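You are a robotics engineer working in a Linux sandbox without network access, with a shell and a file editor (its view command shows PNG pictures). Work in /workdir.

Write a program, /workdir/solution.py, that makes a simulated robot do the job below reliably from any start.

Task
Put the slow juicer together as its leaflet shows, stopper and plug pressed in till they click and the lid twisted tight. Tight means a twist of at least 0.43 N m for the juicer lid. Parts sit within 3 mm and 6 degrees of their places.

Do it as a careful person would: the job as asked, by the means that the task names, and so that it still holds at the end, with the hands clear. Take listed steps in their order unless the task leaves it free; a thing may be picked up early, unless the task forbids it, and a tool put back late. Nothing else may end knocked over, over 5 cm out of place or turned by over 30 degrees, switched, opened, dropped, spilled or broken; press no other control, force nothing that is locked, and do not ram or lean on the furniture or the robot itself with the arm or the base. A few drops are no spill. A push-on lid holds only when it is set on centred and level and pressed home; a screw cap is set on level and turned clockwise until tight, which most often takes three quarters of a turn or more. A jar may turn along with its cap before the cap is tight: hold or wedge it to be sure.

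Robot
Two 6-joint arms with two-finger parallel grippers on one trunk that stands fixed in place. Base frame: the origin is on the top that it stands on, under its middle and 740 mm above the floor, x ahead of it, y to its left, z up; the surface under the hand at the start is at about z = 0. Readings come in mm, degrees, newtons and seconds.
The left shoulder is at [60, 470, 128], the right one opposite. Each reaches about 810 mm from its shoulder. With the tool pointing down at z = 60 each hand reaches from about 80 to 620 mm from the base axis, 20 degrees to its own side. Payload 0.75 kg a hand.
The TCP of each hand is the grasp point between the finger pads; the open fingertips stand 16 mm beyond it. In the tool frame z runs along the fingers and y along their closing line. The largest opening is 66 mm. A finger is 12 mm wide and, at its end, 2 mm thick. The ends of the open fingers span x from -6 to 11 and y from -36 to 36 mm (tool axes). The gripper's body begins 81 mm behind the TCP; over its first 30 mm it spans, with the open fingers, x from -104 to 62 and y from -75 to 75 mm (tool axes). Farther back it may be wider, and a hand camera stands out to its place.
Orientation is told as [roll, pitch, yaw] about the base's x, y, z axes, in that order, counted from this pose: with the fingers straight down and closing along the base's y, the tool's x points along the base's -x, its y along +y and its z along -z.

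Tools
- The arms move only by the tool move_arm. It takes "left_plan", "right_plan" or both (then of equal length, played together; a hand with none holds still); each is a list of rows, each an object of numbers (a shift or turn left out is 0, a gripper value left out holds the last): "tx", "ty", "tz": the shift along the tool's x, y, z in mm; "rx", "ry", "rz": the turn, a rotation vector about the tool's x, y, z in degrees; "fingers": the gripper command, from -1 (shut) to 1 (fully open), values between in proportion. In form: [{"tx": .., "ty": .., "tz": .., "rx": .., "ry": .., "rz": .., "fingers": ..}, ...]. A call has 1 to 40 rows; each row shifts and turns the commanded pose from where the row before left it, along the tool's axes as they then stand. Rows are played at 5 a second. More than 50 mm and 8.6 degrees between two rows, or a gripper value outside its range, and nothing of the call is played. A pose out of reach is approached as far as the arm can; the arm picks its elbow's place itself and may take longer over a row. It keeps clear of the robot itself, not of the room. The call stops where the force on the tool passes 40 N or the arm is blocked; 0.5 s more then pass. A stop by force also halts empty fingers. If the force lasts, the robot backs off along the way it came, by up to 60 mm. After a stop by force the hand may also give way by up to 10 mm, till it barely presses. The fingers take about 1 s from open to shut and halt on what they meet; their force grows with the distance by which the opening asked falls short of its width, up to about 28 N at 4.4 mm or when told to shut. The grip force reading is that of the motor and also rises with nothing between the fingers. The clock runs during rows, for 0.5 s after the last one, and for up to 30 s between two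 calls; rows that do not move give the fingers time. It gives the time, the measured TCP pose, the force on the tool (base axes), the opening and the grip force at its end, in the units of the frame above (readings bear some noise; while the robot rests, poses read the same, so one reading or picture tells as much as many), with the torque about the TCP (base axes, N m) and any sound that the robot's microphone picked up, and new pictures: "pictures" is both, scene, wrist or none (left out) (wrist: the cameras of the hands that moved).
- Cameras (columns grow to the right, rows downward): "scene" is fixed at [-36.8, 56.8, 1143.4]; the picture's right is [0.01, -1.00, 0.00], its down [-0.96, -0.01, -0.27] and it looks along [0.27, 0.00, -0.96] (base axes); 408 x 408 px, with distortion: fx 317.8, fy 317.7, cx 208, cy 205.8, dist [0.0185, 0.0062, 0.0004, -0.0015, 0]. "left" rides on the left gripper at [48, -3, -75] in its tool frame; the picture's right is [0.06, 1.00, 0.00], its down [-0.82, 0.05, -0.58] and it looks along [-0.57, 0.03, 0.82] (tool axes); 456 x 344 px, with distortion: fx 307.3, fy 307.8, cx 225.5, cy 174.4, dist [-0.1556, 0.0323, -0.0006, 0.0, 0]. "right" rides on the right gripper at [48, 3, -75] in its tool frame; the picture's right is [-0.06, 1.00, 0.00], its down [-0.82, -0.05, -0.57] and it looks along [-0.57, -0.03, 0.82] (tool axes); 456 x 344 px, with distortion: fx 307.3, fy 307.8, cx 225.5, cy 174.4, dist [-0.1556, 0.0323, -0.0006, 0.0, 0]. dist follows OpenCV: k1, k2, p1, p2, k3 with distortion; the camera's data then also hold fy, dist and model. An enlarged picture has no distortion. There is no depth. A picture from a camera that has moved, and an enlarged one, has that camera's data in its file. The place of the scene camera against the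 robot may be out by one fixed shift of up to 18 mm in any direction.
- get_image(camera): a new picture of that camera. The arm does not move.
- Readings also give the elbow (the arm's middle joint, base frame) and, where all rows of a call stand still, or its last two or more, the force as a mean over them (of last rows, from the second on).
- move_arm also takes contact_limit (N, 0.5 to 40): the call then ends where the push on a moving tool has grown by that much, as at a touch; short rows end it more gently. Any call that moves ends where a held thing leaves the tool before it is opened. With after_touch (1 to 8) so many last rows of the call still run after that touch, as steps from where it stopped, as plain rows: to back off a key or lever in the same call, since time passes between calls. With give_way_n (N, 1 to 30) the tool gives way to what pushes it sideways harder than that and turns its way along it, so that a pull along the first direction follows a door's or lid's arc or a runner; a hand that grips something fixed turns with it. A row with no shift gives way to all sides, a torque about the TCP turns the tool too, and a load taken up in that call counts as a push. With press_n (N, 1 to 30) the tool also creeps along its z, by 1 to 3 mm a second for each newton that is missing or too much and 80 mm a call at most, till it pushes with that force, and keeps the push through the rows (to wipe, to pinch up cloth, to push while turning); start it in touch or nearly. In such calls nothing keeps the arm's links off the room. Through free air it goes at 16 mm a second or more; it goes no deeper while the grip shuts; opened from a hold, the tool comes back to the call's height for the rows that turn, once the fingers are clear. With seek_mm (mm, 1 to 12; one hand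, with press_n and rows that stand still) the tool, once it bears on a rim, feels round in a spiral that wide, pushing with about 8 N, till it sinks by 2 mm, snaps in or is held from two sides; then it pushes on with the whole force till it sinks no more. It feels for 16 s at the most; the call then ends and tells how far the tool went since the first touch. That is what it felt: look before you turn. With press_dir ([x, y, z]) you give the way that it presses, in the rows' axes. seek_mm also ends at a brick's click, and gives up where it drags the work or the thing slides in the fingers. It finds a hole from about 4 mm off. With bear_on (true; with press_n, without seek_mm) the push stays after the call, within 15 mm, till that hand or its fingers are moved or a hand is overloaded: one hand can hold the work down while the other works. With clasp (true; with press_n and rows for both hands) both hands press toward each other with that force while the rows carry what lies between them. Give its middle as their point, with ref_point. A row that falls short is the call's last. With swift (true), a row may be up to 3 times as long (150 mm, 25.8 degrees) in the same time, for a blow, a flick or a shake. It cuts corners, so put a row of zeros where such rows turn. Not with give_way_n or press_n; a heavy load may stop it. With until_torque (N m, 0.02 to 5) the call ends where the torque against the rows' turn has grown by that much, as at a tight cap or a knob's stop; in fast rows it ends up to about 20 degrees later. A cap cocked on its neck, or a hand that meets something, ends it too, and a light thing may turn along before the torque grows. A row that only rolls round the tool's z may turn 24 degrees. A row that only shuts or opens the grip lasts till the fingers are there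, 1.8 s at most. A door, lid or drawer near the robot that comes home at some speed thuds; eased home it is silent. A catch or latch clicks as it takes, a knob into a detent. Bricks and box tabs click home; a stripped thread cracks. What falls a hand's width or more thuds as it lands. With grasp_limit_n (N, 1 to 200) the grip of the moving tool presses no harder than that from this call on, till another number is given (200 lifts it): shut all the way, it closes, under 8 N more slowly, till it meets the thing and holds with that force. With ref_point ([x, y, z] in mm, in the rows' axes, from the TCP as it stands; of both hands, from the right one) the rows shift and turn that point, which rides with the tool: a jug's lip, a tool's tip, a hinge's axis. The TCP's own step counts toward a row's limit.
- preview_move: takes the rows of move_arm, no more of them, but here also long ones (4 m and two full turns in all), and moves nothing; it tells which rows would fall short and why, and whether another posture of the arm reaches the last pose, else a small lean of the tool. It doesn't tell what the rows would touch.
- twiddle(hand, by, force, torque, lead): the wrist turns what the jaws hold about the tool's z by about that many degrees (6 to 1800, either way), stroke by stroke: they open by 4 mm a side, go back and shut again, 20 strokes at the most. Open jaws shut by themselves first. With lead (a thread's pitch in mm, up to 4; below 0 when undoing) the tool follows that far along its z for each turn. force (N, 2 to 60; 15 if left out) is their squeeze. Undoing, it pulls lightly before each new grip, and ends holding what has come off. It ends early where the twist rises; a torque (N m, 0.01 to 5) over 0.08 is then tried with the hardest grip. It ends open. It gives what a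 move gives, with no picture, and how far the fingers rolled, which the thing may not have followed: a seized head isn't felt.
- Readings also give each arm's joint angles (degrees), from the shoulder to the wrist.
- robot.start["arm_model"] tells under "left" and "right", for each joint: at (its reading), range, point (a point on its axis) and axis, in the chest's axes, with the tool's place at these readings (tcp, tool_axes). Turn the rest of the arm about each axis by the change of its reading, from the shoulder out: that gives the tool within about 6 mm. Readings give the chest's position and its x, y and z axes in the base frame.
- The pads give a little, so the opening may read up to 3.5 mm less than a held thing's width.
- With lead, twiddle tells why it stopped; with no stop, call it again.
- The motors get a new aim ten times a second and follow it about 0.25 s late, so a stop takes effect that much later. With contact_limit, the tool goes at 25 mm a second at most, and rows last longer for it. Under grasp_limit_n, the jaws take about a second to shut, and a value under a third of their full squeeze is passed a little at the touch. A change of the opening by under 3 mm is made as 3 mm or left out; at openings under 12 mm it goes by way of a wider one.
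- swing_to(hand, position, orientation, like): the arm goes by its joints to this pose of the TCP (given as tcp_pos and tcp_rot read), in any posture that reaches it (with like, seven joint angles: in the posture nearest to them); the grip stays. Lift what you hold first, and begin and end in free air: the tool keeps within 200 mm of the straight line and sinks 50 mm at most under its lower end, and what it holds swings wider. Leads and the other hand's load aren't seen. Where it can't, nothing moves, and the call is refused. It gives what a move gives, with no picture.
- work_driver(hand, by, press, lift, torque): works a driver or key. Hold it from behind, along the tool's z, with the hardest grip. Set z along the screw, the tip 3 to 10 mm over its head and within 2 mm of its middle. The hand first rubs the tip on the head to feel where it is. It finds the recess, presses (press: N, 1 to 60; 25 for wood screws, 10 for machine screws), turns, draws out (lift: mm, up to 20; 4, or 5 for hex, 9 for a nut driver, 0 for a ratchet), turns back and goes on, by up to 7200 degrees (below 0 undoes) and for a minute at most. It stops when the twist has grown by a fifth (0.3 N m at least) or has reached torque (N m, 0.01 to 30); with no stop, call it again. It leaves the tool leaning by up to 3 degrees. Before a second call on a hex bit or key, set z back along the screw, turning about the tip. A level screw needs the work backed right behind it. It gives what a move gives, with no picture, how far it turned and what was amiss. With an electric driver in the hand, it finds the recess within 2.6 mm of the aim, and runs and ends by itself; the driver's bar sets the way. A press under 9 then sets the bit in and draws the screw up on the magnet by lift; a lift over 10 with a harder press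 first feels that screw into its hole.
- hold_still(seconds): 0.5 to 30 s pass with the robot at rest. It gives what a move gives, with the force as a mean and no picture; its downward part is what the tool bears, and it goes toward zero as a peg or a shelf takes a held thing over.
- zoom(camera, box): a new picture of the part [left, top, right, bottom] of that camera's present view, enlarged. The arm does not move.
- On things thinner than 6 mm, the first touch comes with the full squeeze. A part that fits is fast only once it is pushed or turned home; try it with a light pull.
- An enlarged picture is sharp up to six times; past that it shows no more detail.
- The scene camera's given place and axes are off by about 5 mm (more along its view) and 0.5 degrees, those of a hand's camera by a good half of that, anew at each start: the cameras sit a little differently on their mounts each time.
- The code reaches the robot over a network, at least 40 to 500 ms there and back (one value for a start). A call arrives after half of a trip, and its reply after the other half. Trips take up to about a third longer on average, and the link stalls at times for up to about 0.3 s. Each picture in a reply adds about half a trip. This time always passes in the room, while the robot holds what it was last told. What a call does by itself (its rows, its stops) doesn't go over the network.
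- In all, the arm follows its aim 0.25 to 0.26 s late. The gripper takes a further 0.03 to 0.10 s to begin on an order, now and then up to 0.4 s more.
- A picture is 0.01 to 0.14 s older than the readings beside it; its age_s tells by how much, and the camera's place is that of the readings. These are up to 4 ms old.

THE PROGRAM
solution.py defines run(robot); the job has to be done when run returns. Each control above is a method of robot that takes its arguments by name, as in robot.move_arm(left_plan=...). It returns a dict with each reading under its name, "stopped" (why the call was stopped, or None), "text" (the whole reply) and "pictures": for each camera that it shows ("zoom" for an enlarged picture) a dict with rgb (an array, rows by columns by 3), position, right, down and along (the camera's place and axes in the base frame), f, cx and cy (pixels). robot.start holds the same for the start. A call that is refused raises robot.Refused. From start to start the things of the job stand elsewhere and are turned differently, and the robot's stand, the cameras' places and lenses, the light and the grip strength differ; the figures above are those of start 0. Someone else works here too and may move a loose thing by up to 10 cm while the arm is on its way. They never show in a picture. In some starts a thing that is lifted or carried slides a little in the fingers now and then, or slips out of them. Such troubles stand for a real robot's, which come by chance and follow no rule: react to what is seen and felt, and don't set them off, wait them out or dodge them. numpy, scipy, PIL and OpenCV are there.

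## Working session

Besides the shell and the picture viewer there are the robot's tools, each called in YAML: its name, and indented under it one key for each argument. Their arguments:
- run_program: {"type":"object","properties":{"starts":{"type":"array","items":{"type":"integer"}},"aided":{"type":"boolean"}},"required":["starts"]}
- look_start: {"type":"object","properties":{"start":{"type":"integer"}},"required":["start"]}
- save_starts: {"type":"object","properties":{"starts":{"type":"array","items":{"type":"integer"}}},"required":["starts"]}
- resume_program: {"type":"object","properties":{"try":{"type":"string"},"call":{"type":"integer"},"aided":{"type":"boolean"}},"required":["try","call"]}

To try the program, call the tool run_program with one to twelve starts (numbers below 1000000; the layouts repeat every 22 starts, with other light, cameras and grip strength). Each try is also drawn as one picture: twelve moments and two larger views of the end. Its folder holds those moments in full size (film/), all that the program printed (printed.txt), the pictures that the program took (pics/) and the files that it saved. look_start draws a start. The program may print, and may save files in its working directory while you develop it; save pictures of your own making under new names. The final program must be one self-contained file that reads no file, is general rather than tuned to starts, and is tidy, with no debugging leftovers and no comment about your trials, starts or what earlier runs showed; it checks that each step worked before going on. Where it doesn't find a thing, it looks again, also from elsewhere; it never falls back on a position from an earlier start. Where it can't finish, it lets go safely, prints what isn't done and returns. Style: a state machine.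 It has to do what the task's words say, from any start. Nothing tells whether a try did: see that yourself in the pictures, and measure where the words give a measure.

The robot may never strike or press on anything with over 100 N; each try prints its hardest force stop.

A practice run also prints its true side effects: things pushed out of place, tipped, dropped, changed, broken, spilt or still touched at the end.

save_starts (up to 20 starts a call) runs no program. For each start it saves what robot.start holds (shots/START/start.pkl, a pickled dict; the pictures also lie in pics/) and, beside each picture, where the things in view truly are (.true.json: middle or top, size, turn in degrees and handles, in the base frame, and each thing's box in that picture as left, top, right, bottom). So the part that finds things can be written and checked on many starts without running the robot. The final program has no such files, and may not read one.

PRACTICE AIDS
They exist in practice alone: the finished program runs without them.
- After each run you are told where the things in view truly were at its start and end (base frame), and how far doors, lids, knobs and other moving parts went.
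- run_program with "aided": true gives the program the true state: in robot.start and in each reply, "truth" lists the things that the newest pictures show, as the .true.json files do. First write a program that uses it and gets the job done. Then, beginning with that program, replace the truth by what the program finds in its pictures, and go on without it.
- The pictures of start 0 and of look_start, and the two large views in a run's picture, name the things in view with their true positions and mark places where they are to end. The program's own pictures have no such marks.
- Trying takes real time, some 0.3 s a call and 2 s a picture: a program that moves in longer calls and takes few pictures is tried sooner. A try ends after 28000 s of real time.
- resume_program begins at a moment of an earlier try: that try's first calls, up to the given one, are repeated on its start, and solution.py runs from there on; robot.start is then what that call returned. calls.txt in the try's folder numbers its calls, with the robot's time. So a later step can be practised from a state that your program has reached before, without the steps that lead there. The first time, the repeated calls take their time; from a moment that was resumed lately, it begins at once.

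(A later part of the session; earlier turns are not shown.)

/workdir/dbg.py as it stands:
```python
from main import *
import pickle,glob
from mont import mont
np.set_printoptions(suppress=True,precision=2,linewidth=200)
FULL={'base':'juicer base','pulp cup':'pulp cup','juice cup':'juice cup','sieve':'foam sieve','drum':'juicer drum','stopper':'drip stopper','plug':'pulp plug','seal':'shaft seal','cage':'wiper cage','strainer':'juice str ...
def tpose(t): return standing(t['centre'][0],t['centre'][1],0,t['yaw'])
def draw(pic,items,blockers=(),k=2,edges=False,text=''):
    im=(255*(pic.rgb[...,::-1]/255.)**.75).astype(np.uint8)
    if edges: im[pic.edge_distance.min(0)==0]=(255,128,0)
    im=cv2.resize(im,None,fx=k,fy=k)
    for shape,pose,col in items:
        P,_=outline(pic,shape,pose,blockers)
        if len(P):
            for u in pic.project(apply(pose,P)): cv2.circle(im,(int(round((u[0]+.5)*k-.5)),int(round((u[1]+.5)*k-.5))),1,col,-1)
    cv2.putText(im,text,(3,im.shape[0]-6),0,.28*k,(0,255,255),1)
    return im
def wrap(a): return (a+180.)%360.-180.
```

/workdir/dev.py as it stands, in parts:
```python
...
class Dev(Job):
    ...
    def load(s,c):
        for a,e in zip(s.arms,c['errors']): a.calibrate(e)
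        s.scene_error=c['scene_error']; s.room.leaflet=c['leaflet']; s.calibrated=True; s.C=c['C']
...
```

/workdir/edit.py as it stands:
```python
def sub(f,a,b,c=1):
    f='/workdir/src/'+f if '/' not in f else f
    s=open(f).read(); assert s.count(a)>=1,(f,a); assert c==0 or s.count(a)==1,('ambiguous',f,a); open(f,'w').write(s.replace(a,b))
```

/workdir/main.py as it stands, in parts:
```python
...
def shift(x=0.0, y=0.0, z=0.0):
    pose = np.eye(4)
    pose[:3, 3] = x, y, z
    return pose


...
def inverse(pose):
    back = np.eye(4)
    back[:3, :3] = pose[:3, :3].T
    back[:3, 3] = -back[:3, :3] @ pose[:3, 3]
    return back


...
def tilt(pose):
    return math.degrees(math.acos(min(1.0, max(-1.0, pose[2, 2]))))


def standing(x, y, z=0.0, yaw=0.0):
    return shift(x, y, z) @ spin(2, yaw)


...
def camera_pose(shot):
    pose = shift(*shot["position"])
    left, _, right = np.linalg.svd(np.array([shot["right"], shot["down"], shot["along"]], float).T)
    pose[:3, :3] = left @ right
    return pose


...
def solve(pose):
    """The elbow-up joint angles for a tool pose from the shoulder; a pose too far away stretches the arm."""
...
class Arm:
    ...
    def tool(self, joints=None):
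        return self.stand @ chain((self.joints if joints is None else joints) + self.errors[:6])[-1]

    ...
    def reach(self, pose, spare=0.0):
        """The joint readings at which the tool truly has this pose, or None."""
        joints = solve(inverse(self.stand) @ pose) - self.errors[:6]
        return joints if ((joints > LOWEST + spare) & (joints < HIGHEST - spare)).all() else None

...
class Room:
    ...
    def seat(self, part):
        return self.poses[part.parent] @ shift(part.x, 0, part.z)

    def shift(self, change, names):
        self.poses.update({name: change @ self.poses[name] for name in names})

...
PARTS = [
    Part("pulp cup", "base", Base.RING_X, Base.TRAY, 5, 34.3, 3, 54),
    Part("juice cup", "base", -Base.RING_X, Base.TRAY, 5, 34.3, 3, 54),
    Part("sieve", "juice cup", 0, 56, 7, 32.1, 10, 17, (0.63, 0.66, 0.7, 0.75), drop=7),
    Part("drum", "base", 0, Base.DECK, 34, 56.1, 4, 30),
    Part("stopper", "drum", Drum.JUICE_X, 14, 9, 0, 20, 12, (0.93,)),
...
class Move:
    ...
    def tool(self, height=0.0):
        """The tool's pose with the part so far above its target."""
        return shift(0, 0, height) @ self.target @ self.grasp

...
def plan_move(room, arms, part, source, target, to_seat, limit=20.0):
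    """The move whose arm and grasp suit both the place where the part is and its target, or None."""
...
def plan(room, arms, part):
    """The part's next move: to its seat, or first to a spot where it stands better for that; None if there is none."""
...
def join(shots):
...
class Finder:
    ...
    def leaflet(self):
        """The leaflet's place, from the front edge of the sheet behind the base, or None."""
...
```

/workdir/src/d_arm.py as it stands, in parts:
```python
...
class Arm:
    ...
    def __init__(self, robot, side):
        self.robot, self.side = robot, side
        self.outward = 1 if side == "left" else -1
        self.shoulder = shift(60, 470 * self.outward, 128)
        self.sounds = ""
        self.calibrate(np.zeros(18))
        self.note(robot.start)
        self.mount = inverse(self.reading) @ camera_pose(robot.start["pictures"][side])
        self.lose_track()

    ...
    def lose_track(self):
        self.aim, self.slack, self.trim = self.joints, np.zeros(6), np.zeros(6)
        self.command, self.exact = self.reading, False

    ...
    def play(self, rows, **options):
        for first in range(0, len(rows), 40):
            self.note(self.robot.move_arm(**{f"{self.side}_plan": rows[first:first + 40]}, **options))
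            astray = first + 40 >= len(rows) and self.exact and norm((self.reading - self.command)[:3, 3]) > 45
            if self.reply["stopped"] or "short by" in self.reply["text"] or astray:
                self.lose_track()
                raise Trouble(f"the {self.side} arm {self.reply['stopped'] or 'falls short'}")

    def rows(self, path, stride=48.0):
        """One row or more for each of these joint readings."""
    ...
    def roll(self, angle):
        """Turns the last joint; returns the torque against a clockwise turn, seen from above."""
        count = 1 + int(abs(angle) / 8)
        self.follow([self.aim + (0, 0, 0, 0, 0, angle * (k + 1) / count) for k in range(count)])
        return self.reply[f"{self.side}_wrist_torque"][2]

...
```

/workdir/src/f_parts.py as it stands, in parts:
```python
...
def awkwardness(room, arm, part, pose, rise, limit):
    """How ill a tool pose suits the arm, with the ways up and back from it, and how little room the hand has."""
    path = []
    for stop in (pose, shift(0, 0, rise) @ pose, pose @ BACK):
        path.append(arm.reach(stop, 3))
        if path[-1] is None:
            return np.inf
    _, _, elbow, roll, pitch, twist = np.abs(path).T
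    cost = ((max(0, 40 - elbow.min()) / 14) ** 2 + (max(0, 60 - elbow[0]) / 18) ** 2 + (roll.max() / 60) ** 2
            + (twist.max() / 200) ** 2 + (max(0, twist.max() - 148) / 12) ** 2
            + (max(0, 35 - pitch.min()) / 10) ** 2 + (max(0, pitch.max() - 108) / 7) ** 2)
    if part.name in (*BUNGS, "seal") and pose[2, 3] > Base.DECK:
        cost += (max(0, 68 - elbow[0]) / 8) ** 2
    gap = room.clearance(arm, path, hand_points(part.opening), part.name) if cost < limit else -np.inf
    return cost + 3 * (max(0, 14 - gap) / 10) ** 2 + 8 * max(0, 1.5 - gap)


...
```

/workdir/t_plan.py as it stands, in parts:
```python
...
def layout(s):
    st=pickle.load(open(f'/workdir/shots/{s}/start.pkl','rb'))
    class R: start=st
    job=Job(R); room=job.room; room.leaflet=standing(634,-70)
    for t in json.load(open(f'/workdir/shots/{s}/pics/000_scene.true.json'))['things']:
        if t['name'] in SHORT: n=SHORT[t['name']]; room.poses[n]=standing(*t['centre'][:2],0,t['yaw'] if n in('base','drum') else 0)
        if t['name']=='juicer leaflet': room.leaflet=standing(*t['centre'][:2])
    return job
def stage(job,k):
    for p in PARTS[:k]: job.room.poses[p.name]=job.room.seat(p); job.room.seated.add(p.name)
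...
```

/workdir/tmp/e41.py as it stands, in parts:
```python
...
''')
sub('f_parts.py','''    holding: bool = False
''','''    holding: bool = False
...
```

run_program:
  starts: [12,13,14,15,16,17,18]

```text
start 12: the program ran to its end; ended at 1294 s after 682 calls; force stops 0; side effects: none; picture: runs/050_start12/film.png
truly, at the start (base frame, mm): juicer base middle [320.0, -70.0, 69.0], turned -90.0 degrees; juice cup middle [233.0, -386.0, 35.0], turned 55.0 degrees; pulp cup middle [322.0, -517.0, 35.0], turned 81.0 degrees; foam sieve middle [45.0, -112.0, 12.0], turned 102.0 degrees; juicer drum middle [473.0, 205.0, 25.0], turned -90.0 degrees; shaft seal middle [444.0, -184.0, 5.0], turned 56.0 degrees; wiper cage middle [368.0, -343.0, 28.0], turned -97.0 degrees; juice strainer middle [490.0, -484.0, 33.0], turned 24.0 degrees; juicer auger middle [521.0, -374.0, 35.0], turned -159.0 degrees; feed hopper middle [470.0, -51.0, 18.0], turned 88.0 degrees; food pusher middle [156.0, -89.0, 40.0], turned -126.0 degrees; drip stopper middle [205.0, 49.0, 11.0], turned 150.0 degrees; pulp plug middle [433.0, -239.0, 11.0], turned 171.0 degrees; juicer lid middle [249.0, 260.0, 46.0], turned 108.0 degrees; puzzle slider middle [325.0, 480.0, 14.0], turned -90.0 degrees; puzzle wheel middle [445.0, 535.0, 11.0], turned -90.0 degrees
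truly, at the end (base frame, mm): juicer base middle [320.0, -70.0, 69.0], turned -90.0 degrees; juice cup middle [320.0, 62.0, 47.0], turned 129.0 degrees; pulp cup middle [320.0, -202.0, 47.0], turned 141.0 degrees; foam sieve middle [320.0, 62.0, 80.0], turned 133.0 degrees; juicer drum middle [320.0, -69.0, 130.0], turned -91.0 degrees; feed hopper middle [319.0, -70.0, 243.0], turned 104.0 degrees; food pusher middle [320.0, -70.0, 234.0], turned -138.0 degrees; drip stopper middle [322.0, 9.0, 130.0], turned 102.0 degrees; pulp plug middle [318.0, -148.0, 130.0], turned -128.0 degrees; juicer lid middle [320.0, -69.0, 191.0], turned -62.0 degrees; feeder leaflet middle [429.0, -950.0, 133.0], turned -90.0 degrees; feeder cover middle [150.0, -715.0, 15.0], turned -90.0 degrees; nectar basin middle [150.0, -950.0, 34.0], turned -90.0 degrees; puzzle slider middle [325.0, 565.0, 14.0], turned -90.0 degrees

start 13: the program ran to its end; ended at 1534 s after 756 calls; force stops 0; side effects: none; picture: runs/050_start13/film.png
truly, at the start (base frame, mm): juicer base middle [336.0, -128.0, 69.0], turned -88.0 degrees; juice cup middle [598.0, -482.0, 35.0], turned 141.0 degrees; pulp cup middle [279.0, -393.0, 35.0], turned 25.0 degrees; foam sieve middle [107.0, -249.0, 12.0], turned -128.0 degrees; juicer drum middle [560.0, 248.0, 25.0], turned 7.0 degrees; shaft seal middle [526.0, -128.0, 5.0], turned -98.0 degrees; wiper cage middle [436.0, -390.0, 28.0], turned -89.0 degrees; juice strainer middle [562.0, -372.0, 33.0], turned -91.0 degrees; juicer auger middle [489.0, -501.0, 35.0], turned 134.0 degrees; feed hopper middle [492.0, -47.0, 18.0], turned 87.0 degrees; food pusher middle [359.0, 101.0, 40.0], turned 81.0 degrees; drip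 stopper middle [206.0, 7.0, 11.0], turned -29.0 degrees; pulp plug middle [162.0, -49.0, 11.0], turned 4.0 degrees; juicer lid middle [328.0, 279.0, 46.0], turned -129.0 degrees; puzzle slider middle [375.0, 430.0, 14.0], turned -90.0 degrees; puzzle slider middle [375.0, 515.0, 14.0], turned -90.0 degrees
truly, at the end (base frame, mm): juicer base middle [336.0, -128.0, 69.0], turned -88.0 degrees; juice cup middle [331.0, 3.0, 47.0], turned -143.0 degrees; pulp cup middle [339.0, -261.0, 47.0], turned 43.0 degrees; foam sieve middle [331.0, 3.0, 80.0], turned -107.0 degrees; juicer drum middle [336.0, -128.0, 130.0], turned -89.0 degrees; feed hopper middle [336.0, -128.0, 243.0], turned 104.0 degrees; food pusher middle [336.0, -129.0, 234.0], turned 81.0 degrees; drip stopper middle [335.0, -50.0, 130.0], turned -43.0 degrees; juicer lid middle [336.0, -128.0, 191.0], turned 154.0 degrees; feeder cover middle [200.0, -765.0, 15.0], turned -90.0 degrees; nectar basin middle [200.0, -1000.0, 34.0], turned -90.0 degrees; feeder leaflet middle [478.0, -1000.0, 133.0], turned -90.0 degrees; locking bone middle [285.0, 515.0, 11.0], turned -90.0 degrees
approach: the stopper is not where it was

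start 14: the program ran to its end; ended at 1231 s after 678 calls; force stops 0; side effects: none; picture: runs/050_start14/film.png
truly, at the start (base frame, mm): juicer base middle [362.0, -109.0, 69.0], turned -97.0 degrees; juice cup middle [306.0, -394.0, 35.0], turned 152.0 degrees; pulp cup middle [359.0, -547.0, 35.0], turned 76.0 degrees; foam sieve middle [188.0, -52.0, 12.0], turned 26.0 degrees; juicer drum middle [536.0, 281.0, 25.0], turned -94.0 degrees; shaft seal middle [109.0, -216.0, 5.0], turned 86.0 degrees; wiper cage middle [445.0, -386.0, 28.0], turned -177.0 degrees; juice strainer middle [615.0, -488.0, 33.0], turned 86.0 degrees; juicer auger middle [519.0, -539.0, 35.0], turned 171.0 degrees; feed hopper middle [525.0, -250.0, 18.0], turned -90.0 degrees; food pusher middle [172.0, 87.0, 40.0], turned -130.0 degrees; drip stopper middle [237.0, -184.0, 11.0], turned -169.0 degrees; pulp plug middle [184.0, -143.0, 11.0], turned -140.0 degrees; juicer lid middle [290.0, 252.0, 46.0], turned -168.0 degrees; locking bone middle [285.0, 430.0, 11.0], turned -90.0 degrees; locking bone middle [285.0, 515.0, 11.0], turned -90.0 degrees
truly, at the end (base frame, mm): juicer base middle [362.0, -109.0, 69.0], turned -97.0 degrees; juice cup middle [378.0, 21.0, 47.0], turned -140.0 degrees; pulp cup middle [347.0, -240.0, 47.0], turned 142.0 degrees; foam sieve middle [378.0, 21.0, 80.0], turned -8.0 degrees; juicer drum middle [362.0, -109.0, 130.0], turned -98.0 degrees; feed hopper middle [362.0, -108.0, 243.0], turned -68.0 degrees; food pusher middle [362.0, -109.0, 234.0], turned -152.0 degrees; drip stopper middle [373.0, -32.0, 130.0], turned -71.0 degrees; pulp plug middle [351.0, -187.0, 130.0], turned -132.0 degrees; juicer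 lid middle [362.0, -109.0, 191.0], turned -75.0 degrees; puzzle board middle [360.0, 760.0, 33.0], turned -90.0 degrees; feeder cover middle [200.0, -765.0, 15.0], turned -90.0 degrees; nectar basin middle [200.0, -1000.0, 34.0], turned -90.0 degrees; feeder leaflet middle [478.0, -1000.0, 133.0], turned -90.0 degrees; locking bone middle [285.0, 515.0, 11.0], turned -90.0 degrees; puzzle slider middle [375.0, 515.0, 14.0], turned -90.0 degrees

start 15: the program ran to its end; ended at 1082 s after 619 calls; force stops 0; side effects: none; picture: runs/050_start15/film.png
truly, at the start (base frame, mm): juicer base middle [320.0, -70.0, 69.0], turned -90.0 degrees; juice cup middle [79.0, -299.0, 35.0], turned 93.0 degrees; pulp cup middle [334.0, -508.0, 35.0], turned -43.0 degrees; foam sieve middle [180.0, -236.0, 12.0], turned -77.0 degrees; juicer drum middle [475.0, 190.0, 25.0], turned -90.0 degrees; shaft seal middle [94.0, -188.0, 5.0], turned -64.0 degrees; wiper cage middle [430.0, -329.0, 28.0], turned -99.0 degrees; juice strainer middle [567.0, -387.0, 33.0], turned -19.0 degrees; juicer auger middle [376.0, -458.0, 35.0], turned -27.0 degrees; feed hopper middle [466.0, -181.0, 18.0], turned -86.0 degrees; food pusher middle [71.0, 128.0, 40.0], turned -122.0 degrees; drip stopper middle [72.0, -48.0, 11.0], turned 133.0 degrees; pulp plug middle [149.0, 51.0, 11.0], turned -72.0 degrees; juicer lid middle [319.0, 255.0, 46.0], turned 7.0 degrees; puzzle slider middle [325.0, 480.0, 14.0], turned -90.0 degrees; locking bone middle [235.0, 480.0, 11.0], turned -90.0 degrees
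truly, at the end (base frame, mm): juicer base middle [320.0, -70.0, 69.0], turned -90.0 degrees; juice cup middle [321.0, 61.0, 47.0], turned 107.0 degrees; pulp cup middle [320.0, -202.0, 47.0], turned 17.0 degrees; foam sieve middle [322.0, 61.0, 80.0], turned -56.0 degrees; juicer drum middle [320.0, -70.0, 130.0], turned -91.0 degrees; feed hopper middle [320.0, -70.0, 243.0], turned -87.0 degrees; food pusher middle [319.0, -70.0, 234.0], turned 163.0 degrees; drip stopper middle [322.0, 8.0, 130.0], turned -124.0 degrees; pulp plug middle [318.0, -149.0, 130.0], turned -58.0 degrees; juicer lid middle [320.0, -70.0, 191.0], turned 137.0 degrees; feeder leaflet middle [429.0, -950.0, 133.0], turned -90.0 degrees; feeder cover middle [150.0, -715.0, 15.0], turned -90.0 degrees; nectar basin middle [150.0, -950.0, 34.0], turned -90.0 degrees; feeder flower middle [120.0, -1100.0, 5.0], turned -56.0 degrees

start 16: the program ran to its end; ended at 1249 s after 699 calls; force stops 0; side effects: none; picture: runs/050_start16/film.png
truly, at the start (base frame, mm): juicer base middle [303.0, -57.0, 69.0], turned -94.0 degrees; juice cup middle [257.0, -313.0, 35.0], turned -141.0 degrees; pulp cup middle [213.0, -456.0, 35.0], turned 145.0 degrees; foam sieve middle [45.0, -108.0, 12.0], turned -175.0 degrees; juicer drum middle [475.0, 190.0, 25.0], turned -90.0 degrees; shaft seal middle [172.0, -301.0, 5.0], turned 3.0 degrees; wiper cage middle [393.0, -332.0, 28.0], turned -99.0 degrees; juice strainer middle [527.0, -398.0, 33.0], turned -4.0 degrees; juicer auger middle [362.0, -474.0, 35.0], turned -131.0 degrees; feed hopper middle [461.0, -209.0, 18.0], turned -89.0 degrees; food pusher middle [150.0, -67.0, 40.0], turned -143.0 degrees;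 drip stopper middle [148.0, -143.0, 11.0], turned 27.0 degrees; pulp plug middle [477.0, -73.0, 11.0], turned 105.0 degrees; juicer lid middle [263.0, 256.0, 46.0], turned 134.0 degrees; puzzle slider middle [325.0, 480.0, 14.0], turned -90.0 degrees; puzzle wheel middle [445.0, 535.0, 11.0], turned -90.0 degrees
truly, at the end (base frame, mm): juicer base middle [303.0, -57.0, 69.0], turned -94.0 degrees; juice cup middle [311.0, 74.0, 47.0], turned -106.0 degrees; pulp cup middle [293.0, -189.0, 47.0], turned -174.0 degrees; foam sieve middle [312.0, 74.0, 80.0], turned 140.0 degrees; juicer drum middle [303.0, -57.0, 130.0], turned -95.0 degrees; feed hopper middle [303.0, -57.0, 243.0], turned -63.0 degrees; food pusher middle [303.0, -57.0, 234.0], turned -147.0 degrees; drip stopper middle [310.0, 21.0, 130.0], turned 36.0 degrees; pulp plug middle [295.0, -136.0, 130.0], turned 161.0 degrees; juicer lid middle [303.0, -57.0, 191.0], turned -60.0 degrees; puzzle board middle [310.0, 810.0, 33.0], turned -90.0 degrees; feeder leaflet middle [429.0, -950.0, 133.0], turned -90.0 degrees; feeder cover middle [150.0, -715.0, 15.0], turned -90.0 degrees; nectar basin middle [150.0, -950.0, 34.0], turned -90.0 degrees; locking bone middle [235.0, 565.0, 11.0], turned -90.0 degrees; wheel knob middle [465.0, 660.0, 11.0], turned -90.0 degrees
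verify: the juice cup is 1.8 mm beside and -0.8 mm above its place, tilted by 1 degrees
approach: the lid is not where it was

start 17: the program ran to its end; ended at 1899 s after 1027 calls; force stops 1, the hardest at 40 N; side effects: none; picture: runs/050_start17/film.png
truly, at the start (base frame, mm): juicer base middle [356.0, -147.0, 69.0], turned -90.0 degrees; juice cup middle [247.0, -438.0, 35.0], turned -58.0 degrees; pulp cup middle [349.0, -564.0, 35.0], turned 67.0 degrees; foam sieve middle [195.0, -285.0, 12.0], turned 75.0 degrees; juicer drum middle [515.0, 86.0, 25.0], turned -92.0 degrees; shaft seal middle [529.0, -215.0, 5.0], turned 41.0 degrees; wiper cage middle [408.0, -431.0, 28.0], turned -165.0 degrees; juice strainer middle [588.0, -446.0, 33.0], turned -90.0 degrees; juicer auger middle [581.0, -547.0, 35.0], turned -112.0 degrees; feed hopper middle [525.0, -300.0, 18.0], turned -90.0 degrees; food pusher middle [149.0, -96.0, 40.0], turned -167.0 degrees; drip stopper middle [227.0, -206.0, 11.0], turned 68.0 degrees; pulp plug middle [212.0, 78.0, 11.0], turned -31.0 degrees; juicer lid middle [310.0, 219.0, 46.0], turned -103.0 degrees; locking bone middle [285.0, 465.0, 11.0], turned -90.0 degrees; puzzle slider middle [375.0, 465.0, 14.0], turned -90.0 degrees
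truly, at the end (base frame, mm): juicer base middle [356.0, -147.0, 69.0], turned -90.0 degrees; juice cup middle [354.0, -14.0, 47.0], turned -18.0 degrees; pulp cup middle [357.0, -279.0, 47.0], turned 144.0 degrees; foam sieve middle [355.0, -13.0, 80.0], turned 120.0 degrees; juicer drum middle [356.0, -147.0, 130.0], turned -91.0 degrees; feed hopper middle [356.0, -147.0, 243.0], turned -51.0 degrees; food pusher middle [356.0, -147.0, 234.0], turned 166.0 degrees; drip stopper middle [357.0, -69.0, 130.0], turned 78.0 degrees; juicer lid middle [356.0, -147.0, 191.0], turned -46.0 degrees; feeder cover middle [200.0, -815.0, 15.0], turned -90.0 degrees; nectar basin middle [200.0, -1050.0, 34.0], turned -90.0 degrees; feeder leaflet middle [478.0, -1050.0, 133.0], turned -90.0 degrees
lower: the left arm falls short
lower: the left arm falls short
put_aside: the drum has to be taken anew
lower: the left arm falls short
put_aside: the left arm stopped in row 5 (left hand): the force on the tool passed its limit at 40 N (the readings are from after the stop); the commanded pose is now the measured one
put_aside: the drum has to be taken anew
carry: the left arm falls short
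lower: the left arm falls short
put_aside: the drum has to be taken anew
lower: the left arm falls short
lower: the left arm falls short
approach: the stopper is not where it was
carry: the right arm stopped in row 9 (right hand): the held thing left the tool; the commanded pose is now the measured one

start 18: the program ran to its end; ended at 1237 s after 637 calls; force stops 0; side effects: none; picture: runs/050_start18/film.png
truly, at the start (base frame, mm): juicer base middle [365.0, -78.0, 69.0], turned -92.0 degrees; juice cup middle [321.0, -394.0, 35.0], turned -95.0 degrees; pulp cup middle [360.0, -507.0, 35.0], turned -171.0 degrees; foam sieve middle [151.0, -323.0, 12.0], turned 40.0 degrees; juicer drum middle [525.0, 140.0, 25.0], turned -90.0 degrees; shaft seal middle [207.0, -210.0, 5.0], turned 44.0 degrees; wiper cage middle [446.0, -385.0, 28.0], turned -83.0 degrees; juice strainer middle [623.0, -419.0, 33.0], turned -125.0 degrees; juicer auger middle [491.0, -555.0, 35.0], turned 91.0 degrees; feed hopper middle [525.0, -250.0, 18.0], turned -90.0 degrees; food pusher middle [183.0, -145.0, 40.0], turned -46.0 degrees; drip stopper middle [503.0, -35.0, 11.0], turned -72.0 degrees; pulp plug middle [105.0, -63.0, 11.0], turned 23.0 degrees; juicer lid middle [357.0, 246.0, 46.0], turned 23.0 degrees; locking bone middle [285.0, 430.0, 11.0], turned -90.0 degrees; locking bone middle [285.0, 515.0, 11.0], turned -90.0 degrees
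truly, at the end (base frame, mm): juicer base middle [366.0, -78.0, 69.0], turned -92.0 degrees; juice cup middle [369.0, 54.0, 47.0], turned -7.0 degrees; pulp cup middle [361.0, -210.0, 47.0], turned -129.0 degrees; foam sieve middle [369.0, 53.0, 80.0], turned 121.0 degrees; juicer drum middle [365.0, -78.0, 130.0], turned -93.0 degrees; feed hopper middle [365.0, -78.0, 243.0], turned -78.0 degrees; food pusher middle [365.0, -78.0, 234.0], turned -63.0 degrees; drip stopper middle [370.0, -1.0, 130.0], turned -90.0 degrees; pulp plug middle [361.0, -157.0, 130.0], turned 120.0 degrees; juicer lid middle [365.0, -78.0, 191.0], turned -60.0 degrees; feeder cover middle [200.0, -765.0, 15.0], turned -90.0 degrees; nectar basin middle [200.0, -1000.0, 34.0], turned -90.0 degrees; feeder leaflet middle [478.0, -1000.0, 133.0], turned -90.0 degrees
```

```bash
cd /workdir; ls runs/050_start17 runs/050_start17/pics | head -30; grep -n "short\|stopped" runs/050_start17/calls.txt | head -30 | cut -c1-250
```

```text
runs/050_start17:
calls.txt
film
film.png
pics
printed.txt
solution.py

runs/050_start17/pics:
000_left.json
000_left.png
000_right.json
000_right.png
000_scene.json
000_scene.png
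007_scene.json
007_scene.png
008_zoom.json
008_zoom.png
009_zoom.json
009_zoom.png
010_zoom.json
010_zoom.png
011_zoom.json
011_zoom.png
012_zoom.json
012_zoom.png
013_zoom.json
013_zoom.png
014_scene.json
```

View /workdir/runs/050_start17/film.png

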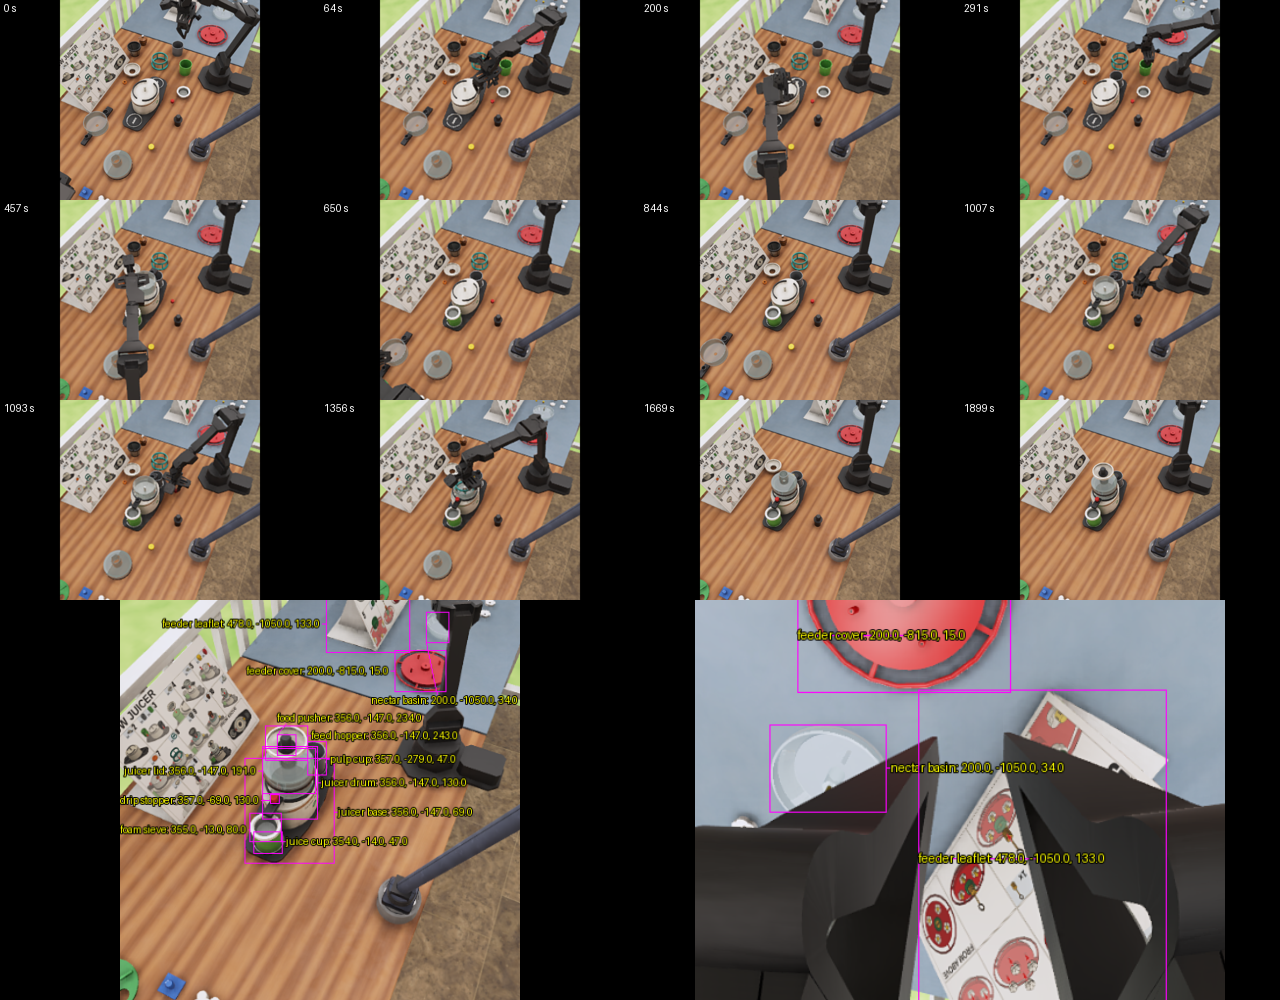

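```bash
cd /workdir && sed -n 195,330p runs/050_start17/calls.txt | cut -c1-150 | awk 'NR%3==0' | head -50; cat t_plan.py
```

```text
197 411.3 s move_arm
200 417.0 s move_arm
203 423.2 s get_image
206 426.9 s move_arm
209 430.0 s move_arm
212 433.6 s move_arm
215 438.4 s move_arm
218 442.2 s move_arm
221 446.0 s move_arm
224 449.8 s move_arm
227 452.9 s move_arm
230 456.1 s move_arm
233 459.5 s move_arm
236 462.9 s swing_to
239 467.0 s get_image
242 475.1 s move_arm
245 479.0 s move_arm
248 482.8 s move_arm
251 486.7 s move_arm
254 490.7 s move_arm
257 496.1 s move_arm
260 503.6 s zoom
263 504.3 s zoom
266 518.2 s get_image
269 518.9 s zoom
272 519.6 s zoom
275 525.0 s zoom
278 525.7 s zoom
281 541.2 s move_arm
284 547.5 s get_image
287 581.9 s move_arm
290 585.1 s move_arm
293 587.8 s get_image
296 591.9 s move_arm
299 596.3 s move_arm
302 604.5 s move_arm
305 607.7 s move_arm
308 611.1 s move_arm
311 614.5 s move_arm
314 619.3 s move_arm
317 622.3 s swing_to
320 630.7 s move_arm
323 634.5 s move_arm
326 638.3 s move_arm
329 642.1 s move_arm
# offline: parts displaced as by the mover; how does the planner cope
import os; os.environ['OMP_NUM_THREADS']=os.environ['OPENBLAS_NUM_THREADS']='1'
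from dbg import *
import json,sys,time
SHORT={v:k for k,v in FULL.items()}
def layout(s):
    st=pickle.load(open(f'/workdir/shots/{s}/start.pkl','rb'))
    class R: start=st
    job=Job(R); room=job.room; room.leaflet=standing(634,-70)
    for t in json.load(open(f'/workdir/shots/{s}/pics/000_scene.true.json'))['things']:
        if t['name'] in SHORT: n=SHORT[t['name']]; room.poses[n]=standing(*t['centre'][:2],0,t['yaw'] if n in('base','drum') else 0)
        if t['name']=='juicer leaflet': room.leaflet=standing(*t['centre'][:2])
    return job
def stage(job,k):
    for p in PARTS[:k]: job.room.poses[p.name]=job.room.seat(p); job.room.seated.add(p.name)
def displaced(job,part,rng,tight):
    room=job.room; P=room.poses[part.name]
    for _ in range(300):
        a=rng.uniform(0,6.3); Q=shift(*rng.uniform(45,100)*np.array([np.cos(a),np.sin(a)]))@P
        pts=apply(Q,part.shape.points); g=room.gaps(pts*(1,1,0)+(0,0,8),part.name,table=False).min()
        if g>4 and (g<tight or _>150): return Q,g
    return P,99
if __name__=='__main__':
  rng=np.random.default_rng(int(sys.argv[1])); t00=time.time(); n=0
  while time.time()-t00<float(sys.argv[2]):
    s,k=rng.integers(12),rng.integers(13); job=layout(s); part=PARTS[k]
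    if job.missing: continue
    stage(job,k); Q,g=displaced(job,part,rng,rng.choice([12,999])); job.room.poses[part.name]=Q; t0=time.time(); m=plan(job.room,job.arms,part); n+=1
    if not m or m.cost>8:
        gap=m and job.room.clearance(m.arm,[m.arm.reach(m.source@m.grasp)],hand_points(part.opening),part.name)
        near=sorted((round(norm((P-Q)[:2,3])-SHAPES[n_].radius-part.shape.radius),n_) for n_,P in job.room.poses.items() if n_!=part.name and n_ not in job.room.seated and n_!='base')[:2]
        print(s,part.name,Q[:2,3].round(),'g%.0f'%g,near,m and '%s lean %.0f cost %.1f seat %s gap %.1f'%(m.arm.side,180-tilt(m.grasp),m.cost,m.to_seat,gap),'%.0fs'%(time.time()-t0),flush=True)
  print('total',n)
```

save_starts:
  starts: [12,13,14,15,16,17,18]

```text
shots/12: start.pkl, pics/000_scene.true.json, pics/000_right.true.json, pics/000_left.true.json
shots/13: start.pkl, pics/000_scene.true.json, pics/000_right.true.json, pics/000_left.true.json
shots/14: start.pkl, pics/000_scene.true.json, pics/000_right.true.json, pics/000_left.true.json
shots/15: start.pkl, pics/000_scene.true.json, pics/000_right.true.json, pics/000_left.true.json
shots/16: start.pkl, pics/000_scene.true.json, pics/000_right.true.json, pics/000_left.true.json
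shots/17: start.pkl, pics/000_scene.true.json, pics/000_right.true.json, pics/000_left.true.json
shots/18: start.pkl, pics/000_scene.true.json, pics/000_right.true.json, pics/000_left.true.json
```

```bash
cd /workdir && cat > tmp/t_17.py <<'EOF'
import sys; sys.path.insert(0,'/workdir')
from t_plan import *
for s in map(int,sys.argv[1:]):
    job=layout(s); out=[]
    if job.missing: print(s,'missing',job.missing)
    for k,part in enumerate(PARTS):
        if part.name not in job.room.poses: continue
        for _ in range(3):
            m=plan(job.room,job.arms,part)
            if not m: out.append(part.name+' NONE'); break
            js=[m.arm.reach(p) for p in(m.source@m.grasp,m.tool(),m.tool(m.entry+22))]
            if min(j[2] for j in js)<42 or m.cost>7 or not m.to_seat: out.append('%s %s%.0f c%.0f %s elbow %s'%(part.name,m.arm.side[0],180-tilt(m.grasp),m.cost,'' if m.to_seat else 'RELAY','/'.join('%.0f'%j[2] for j in js)))
            if m.to_seat: break
            job.room.poses[part.name]=m.target
        job.room.poses[part.name]=job.room.seat(part); job.room.seated.add(part.name)
    print(s,job.room.poses['base'][:2,3],job.room.leaflet[:2,3],' | '.join(out))
EOF
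python tmp/t_17.py 0 1 2 3 4 5 6 7 8 9 10 11 12 13 14 15 16 17 18; grep -rh "short by" runs/02[89]*/log.txt runs/0[34]*/log.txt runs/*/printed.txt 2>/dev/null | head -3
```

```text
0 [320. -70.] [634. -70.] auger r0 c0  elbow 80/62/40
1 [320. -70.] [634. -70.] seal r20 c4  elbow 41/93/89 | auger r0 c0  elbow 82/62/40
2 [370. -70.] [634. -70.] drum l20 c2  elbow 85/49/31 | stopper r0 c7 RELAY elbow 47/59/57 | seal NONE | hopper r10 c1  elbow 81/55/42
3 [320. -70.] [634. -70.] auger r0 c0  elbow 115/62/40
4 [289. -67.] [634. -70.] drum l10 c0  elbow 95/55/40 | plug r20 c2  elbow 41/110/106
5 [285. -52.] [634. -70.] sieve r10 c1  elbow 158/46/40 | drum l0 c0  elbow 80/56/42 | auger r0 c0  elbow 125/63/41 | lid l20 c2  elbow 144/46/34
6 [308. -78.] [634. -70.] lid l30 c3  elbow 140/51/41
7 [348. -46.] [688. -57.] drum l10 c1  elbow 78/51/34 | auger r10 c0  elbow 62/63/41
8 [320. -70.] [634. -70.] auger r0 c0  elbow 115/62/40
9 [361. -65.] [634. -70.] drum l20 c1  elbow 87/53/39 | lid l30 c4  elbow 137/45/32 | pusher r30 c4  elbow 40/77/51
10 [320. -70.] [634. -70.] auger r0 c0  elbow 102/62/40
11 [316. -68.] [634. -70.] auger r0 c0  elbow 118/62/40
12 [320. -70.] [634. -70.] auger r0 c0  elbow 82/62/40
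13 [ 336. -128.] [634. -70.] drum l30 c3  elbow 79/48/32 | seal NONE | lid l40 c6  elbow 97/42/29
14 [ 362. -109.] [634. -70.] drum l30 c3  elbow 99/51/37 | lid l40 c5  elbow 103/46/35
15 [320. -70.] [634. -70.] auger r0 c0  elbow 121/62/40
16 [303. -57.] [634. -70.] drum l10 c0  elbow 91/56/41 | pusher r20 c1  elbow 116/71/41
17 [ 356. -147.] [634. -70.] drum l40 c5  elbow 93/52/39 | seal NONE | lid l50 c7  elbow 99/50/42 | pusher r10 c1  elbow 114/70/39
18 [365. -78.] [634. -70.] juice cup r10 c1  elbow 138/45/40 | stopper NONE | cage r0 c4  elbow 105/60/42 | pusher r20 c2  elbow 130/65/30
{'stopped': None, 'text': 'right hand would fall short: row 1 (row 1: the arm is stretched; short by 261.0 mm and 0.0 degrees; no clear posture reaches the last pose from here)', 'right hand would fall short': 'row 1 (row 1: the arm is stretched; short by 261.0 mm and 0.0 degrees; no clear posture reaches the last pose from here)', 'pictures': {}}
right hand out of reach, approached as far as the arm can: row 33 (row 33: the arm is stretched; short by 12.0 mm and 1.0 degrees)
{'stopped': None, 'time_s': 105.8, 'left_tcp_pos': [259.9, 820.2, 314.5], 'left_tcp_rot': [0.0, 1.0, 60.0], 'left_force': [0.4, -0.3, 1.0], 'left_wrist_torque': [-0.02, 0.03, 0.01], 'left_opening': 65.9, 'left_finger_force': 0.1, 'left_joint angles': [-60.3, 13.3, 0.0, 55.6, -0.1, 112.1, -0.3], 'left_elbow': [123.1, 580.0, 405.9], 'right_tcp_pos': [286.9, 56.2, 196.6], 'right_tcp_rot': [-4.7, -7.0, 110.7], 'right_force': [-3.0, -8.4, -1.9], 'right_wrist_torque': [0.27, -0.17, -0.07], 'right_opening': 2.4, 'right_finger_force': 32.5, 'right_joint angles': [66.2, 50.9, 0.0, 14.8, 1.6, 105.9, -43.7], 'right_elbow': [169.0, -223.0, 270.8], 'right hand out of reach, approached as far as the arm can': 'row 33 (row 33: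 the arm is stretched; short by 12.0 mm and 1.0 degrees)', "right joints allow a turn about the tool's z of": [210.0, -130.0], 'chest position': [-0.1, -0.0, 128.1], 'chest axes': [[1.0, 0.0, 0.0], [0.0, 1.0, 0.0], [0.0, 0.0, 1.0]]}
```

```bash
cd /workdir && cat > tmp/t_j.py <<'EOF'
import sys; sys.path.insert(0,'/workdir')
from t_plan import *
job=layout(17); arm=job.arms[1]
for f in sorted(glob.glob('runs/050_start17/pics/*_left.json'),key=lambda f:int(f.split('/')[-1].split('_')[0])):
    n=int(f.split('/')[-1].split('_')[0])
    if not 180<n<560: continue
    d=json.load(open(f)); T=camera_pose(d)@inverse(arm.mount)
    print(n,T[:3,3].round(),solve(inverse(arm.shoulder)@T).round())
EOF
python tmp/t_j.py; sed -n 203,260p runs/050_start17/calls.txt | awk '{printf "%s:%s:%s ",$1,$2,substr($4,1,4)}'
```

```text
214 [544. 148.  90.] [-26.  28.  86. -39.  37.  59.]
221 [561. 120.  72.] [-28.  35.  79. -38.  36.  56.]
229 [558. 120.  71.] [-28.  35.  78. -36.  37.  54.]
231 [ 394. -118.  208.] [-62.  48.  26.   4.  68. -11.]
243 [ 395. -116.  206.] [-61.  51.  20.   4.  72. -11.]
245 [ 396. -118.  182.] [-61.  50.  27.   4.  67. -12.]
269 [ 394. -115.  206.] [-61.  46.  31.   4.  64. -10.]
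313 [562. 186. 144.] [-29.  40.  47.  -3.  82. 135.]
315 [450. 214. 136.] [-33.  21.  78.  -1.  79.  22.]
318 [457.  78. 137.] [ -44.   45.   38.   -1.   95. -100.]
320 [526. 226.  90.] [-19.  19. 101. -46.  34.  69.]
326 [545. 192.  72.] [-22.  26.  94. -45.  33.  65.]
334 [542. 190.  70.] [-22.  26.  93. -43.  33.  64.]
336 [ 394. -118.  207.] [-62.  45.  34.   5.  61. -10.]
349 [ 397. -117.  206.] [-61.  51.  21.   3.  71. -10.]
396 [597. 284. 137.] [-19.  49.  29.  -1.  99. 135.]
398 [463. 301. 137.] [-22.  16.  87.  -1.  76.  21.]
400 [492. 171. 137.] [ -34.   34.   57.   -1.   87. -100.]
404 [546. 326.  88.] [ -5.  19. 101. -48.  43.  82.]
409 [566. 294.  74.] [ -9.  24.  96. -49.  40.  80.]
418 [562. 292.  70.] [ -9.  25.  96. -48.  40.  79.]
423 [ 394. -115.  205.] [-62.  43.  38.   6.  59. -10.]
425 [ 392. -118.  205.] [-62.  44.  36.   7.  60. -12.]
441 [ 395. -118.  204.] [-62.  50.  24.   5.  69. -11.]
485 [597. 288. 138.] [-18.  49.  31.  -1.  99. 135.]
487 [461. 304. 135.] [-22.  15.  88.  -1.  76.  22.]
489 [491. 173. 136.] [ -34.   34.   57.   -1.   87. -100.]
493 [545. 329.  88.] [ -4.  19. 101. -48.  44.  82.]
498 [566. 294.  73.] [ -9.  25.  96. -49.  41.  81.]
506 [564. 295.  70.] [ -9.  25.  95. -48.  41.  80.]
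508 [ 394. -119.  206.] [-62.  47.  28.   5.  66. -11.]
513 [ 397. -116.  205.] [-61.  50.  22.   5.  70. -11.]
515 [ 393. -116.  200.] [-62.  47.  30.   4.  66. -11.]
520 [ 395. -117.  206.] [-62.  49.  25.   5.  68. -11.]
522 [ 396. -117.  202.] [-62.  48.  27.   5.  67. -11.]
550 [374. -92. 208.] [-62.  33.  55.   6.  51. -14.]
203:423.2:get_ 204:424.8:move 205:425.8:move 206:426.9:move 207:427.9:move 208:429.0:move 209:430.0:move 210:431.1:move 211:432.0:swin 212:433.6:move 213:435.5:move 214:435.7:get_ 215:438.4:move 216:438.6:get_ 217:440.9:move 218:442.2:move 219:443.4:move 220:444.7:move 221:446.0:move 222:447.2:move 223:448.5:move 224:449.8:move 225:450.8:move 226:451.9:move 227:452.9:move 228:454.0:move 229:455.0:move 230:456.1:move 231:457.2:move 232:458.2:move 233:459.5:move 234:460.8:move 235:462.0:move 236:462.9:swin 237:464.6:move 238:466.8:move 239:467.0:get_ 240:472.6:move 241:473.8:move 242:475.1:move 243:476.4:move 244:477.6:move 245:479.0:move 246:480.2:move 247:481.5:move 248:482.8:move 249:484.2:move 250:485.5:move 251:486.7:move 252:487.8:move 253:488.9:move 254:490.7:move 255:492.8:move 256:494.4:move 257:496.1:move 258:503.3:move 259:503.4:get_ 260:503.6:zoom 
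```

```bash
cd /workdir && cat > tmp/e1.py <<'EOF'
import sys; sys.path.insert(0,'/workdir')
from edit import sub
sub('f_parts.py','''    cost = ((max(0, 40 - elbow.min()) / 14) ** 2 + (max(0, 60 - elbow[0]) / 18) ** 2 + (roll.max() / 60) ** 2
''','''    cost = ((max(0, arm.least_bend - elbow.min()) / 7) ** 2 + (max(0, 60 - elbow[0]) / 18) ** 2 + (roll.max() / 60) ** 2
''')
sub('d_arm.py','''        self.sounds = ""
        self.calibrate''','''        self.sounds = ""
        self.least_bend = 42    # of the elbow, that plans try to keep; more once the arm has fallen short
        self.calibrate''')
sub('d_arm.py','''            if self.reply["stopped"] or "short by" in self.reply["text"] or astray:
                self.lose_track()
''','''            if self.reply["stopped"] or "short by" in self.reply["text"] or astray:
                if "stretched" in self.reply["text"]:
                    self.least_bend = min(self.least_bend + 3, 54)
                self.lose_track()
''')
EOF
python tmp/e1.py && ./build.sh && python lint.py | tail -1; sed -i 's/room.leaflet=standing(634,-70)/room.leaflet=standing(2000,-70)/' t_plan.py; python - <<'EOF'
import re
s=open('/workdir/t_plan.py').read()
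s=s.replace("    return job\ndef stage","    if room.leaflet[0,3]>1500: room.leaflet=standing(634 if room.poses['base'][0,3]<330 else 684,-70 if room.poses['base'][0,3]<330 else -120)\n    return job\ndef stage")
open('/workdir/t_plan.py','w').write(s)
EOF
python tmp/t_17.py 0 1 2 3 4 5 6 7 8 9 10 11 12 13 14 15 16 17 18
```

```text
long []
0 [320. -70.] [634. -70.] 
1 [320. -70.] [634. -70.] 
2 [370. -70.] [ 684. -120.] seal NONE
3 [320. -70.] [634. -70.] 
4 [289. -67.] [634. -70.] drum l10 c1  elbow 95/55/40
5 [285. -52.] [634. -70.] sieve r10 c1  elbow 158/46/40 | drum l0 c0  elbow 80/56/42 | auger r0 c0  elbow 125/63/41
6 [308. -78.] [634. -70.] lid l30 c3  elbow 140/51/41
7 [348. -46.] [688. -57.] auger r10 c0  elbow 62/63/41
8 [320. -70.] [634. -70.] 
9 [361. -65.] [ 684. -120.] drum l20 c1  elbow 87/53/39
10 [320. -70.] [634. -70.] 
11 [316. -68.] [634. -70.] 
12 [320. -70.] [634. -70.] 
13 [ 336. -128.] [ 684. -120.] drum l30 c5  elbow 76/50/35 | lid l50 c7  elbow 100/61/55
14 [ 362. -109.] [ 684. -120.] drum l30 c3  elbow 99/51/37 | lid l40 c6  elbow 103/46/35
15 [320. -70.] [634. -70.] 
16 [303. -57.] [634. -70.] drum l10 c0  elbow 91/56/41 | pusher r20 c1  elbow 116/71/41
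17 [ 356. -147.] [ 684. -120.] drum l40 c5  elbow 87/53/41 | lid l50 c7  elbow 99/50/42 | pusher r10 c1  elbow 114/70/39
18 [365. -78.] [ 684. -120.] stopper l40 c7  elbow 48/85/81 | cage r0 c4  elbow 105/60/42
```

```bash
cd /workdir && cat > tmp/t_s.py <<'EOF'
import sys; sys.path.insert(0,'/workdir')
from t_plan import *
job=layout(2); stage(job,6); room=job.room; part=PARTS[6]; print(room.poses['seal'][:3,3],{n:p[:2,3] for n,p in room.poses.items() if n not in room.seated})
print(plan_move(room,job.arms,part,room.poses['seal'],shift(0,0,22)@room.seat(part),True,60))
EOF
python tmp/t_s.py | cut -c1-420 | head -20; grep -h "== seal" runs/0[34]*_start{2,24,46,68}/log.txt; python - <<'EOF'
import pickle,glob
for f in glob.glob('/workdir/runs/049_start68/f001.pkl'): print(pickle.load(open(f,'rb'))['leaflet'][:2,3])
EOF
```

```text
[518. -45.   0.] {'base': array([370., -70.]), 'seal': array([518., -45.]), 'cage': array([ 457., -325.]), 'strainer': array([ 636., -415.]), 'auger': array([ 493., -447.]), 'hopper': array([ 525., -200.]), 'pusher': array([104.,  69.]), 'lid': array([346., 214.])}
Move(part=Part(name='seal', parent='base', x=0, z=110, entry=10, offset=0, width=24, tips=1.5, squashes=(0.81,), squeeze=6, drop=22, spare=16.0, depth=0.0, leans=None), arm=<main.Arm object at 0x7fb99dedef90>, grasp=array([[-0.94,  0.  ,  0.34, -3.12],
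       [ 0.  ,  1.  ,  0.  ,  0.  ],
       [-0.34,  0.  , -0.94, 19.44],
       [ 0.  ,  0.  ,  0.  ,  1.  ]]), source=array([[  0.,  -1.,   0., 518.],
       [  1.,   0.,   0., -45.],
       [  0.,   0.,   1.,   0.],
       [  0.,   0.,   0.,   1.]]), target=array([[  0.71,  -0.71,   0.  , 370.  ],
       [  0.71,   0.71,   0.  , -70.  ],
       [  0.  ,   0.  ,   1.  , 132.  ],
       [  0.  ,   0.  ,   0.  ,   1.  ]]), to_seat=True, cost=np.float64(38.63784480986125), touch_up=False, holding=False, setbacks=0)
== seal left lean 40 cost 14.2   call 1023 t 1448 real 1377
== seal left lean 40 cost 9.7   call 18 t 10 real 131
== seal right lean 10 cost 0.1   call 90 t 160 real 227
== seal left lean 40 cost 9.7   call 18 t 10 real 120
== seal left lean 40 cost 13.9   call 312 t 716 real 713
== seal left lean 40 cost 13.8   call 945 t 2453 real 4084
[677.2636988  -61.35421915]grep: runs/0[34]*_start24/log.txt: No such file or directory
```

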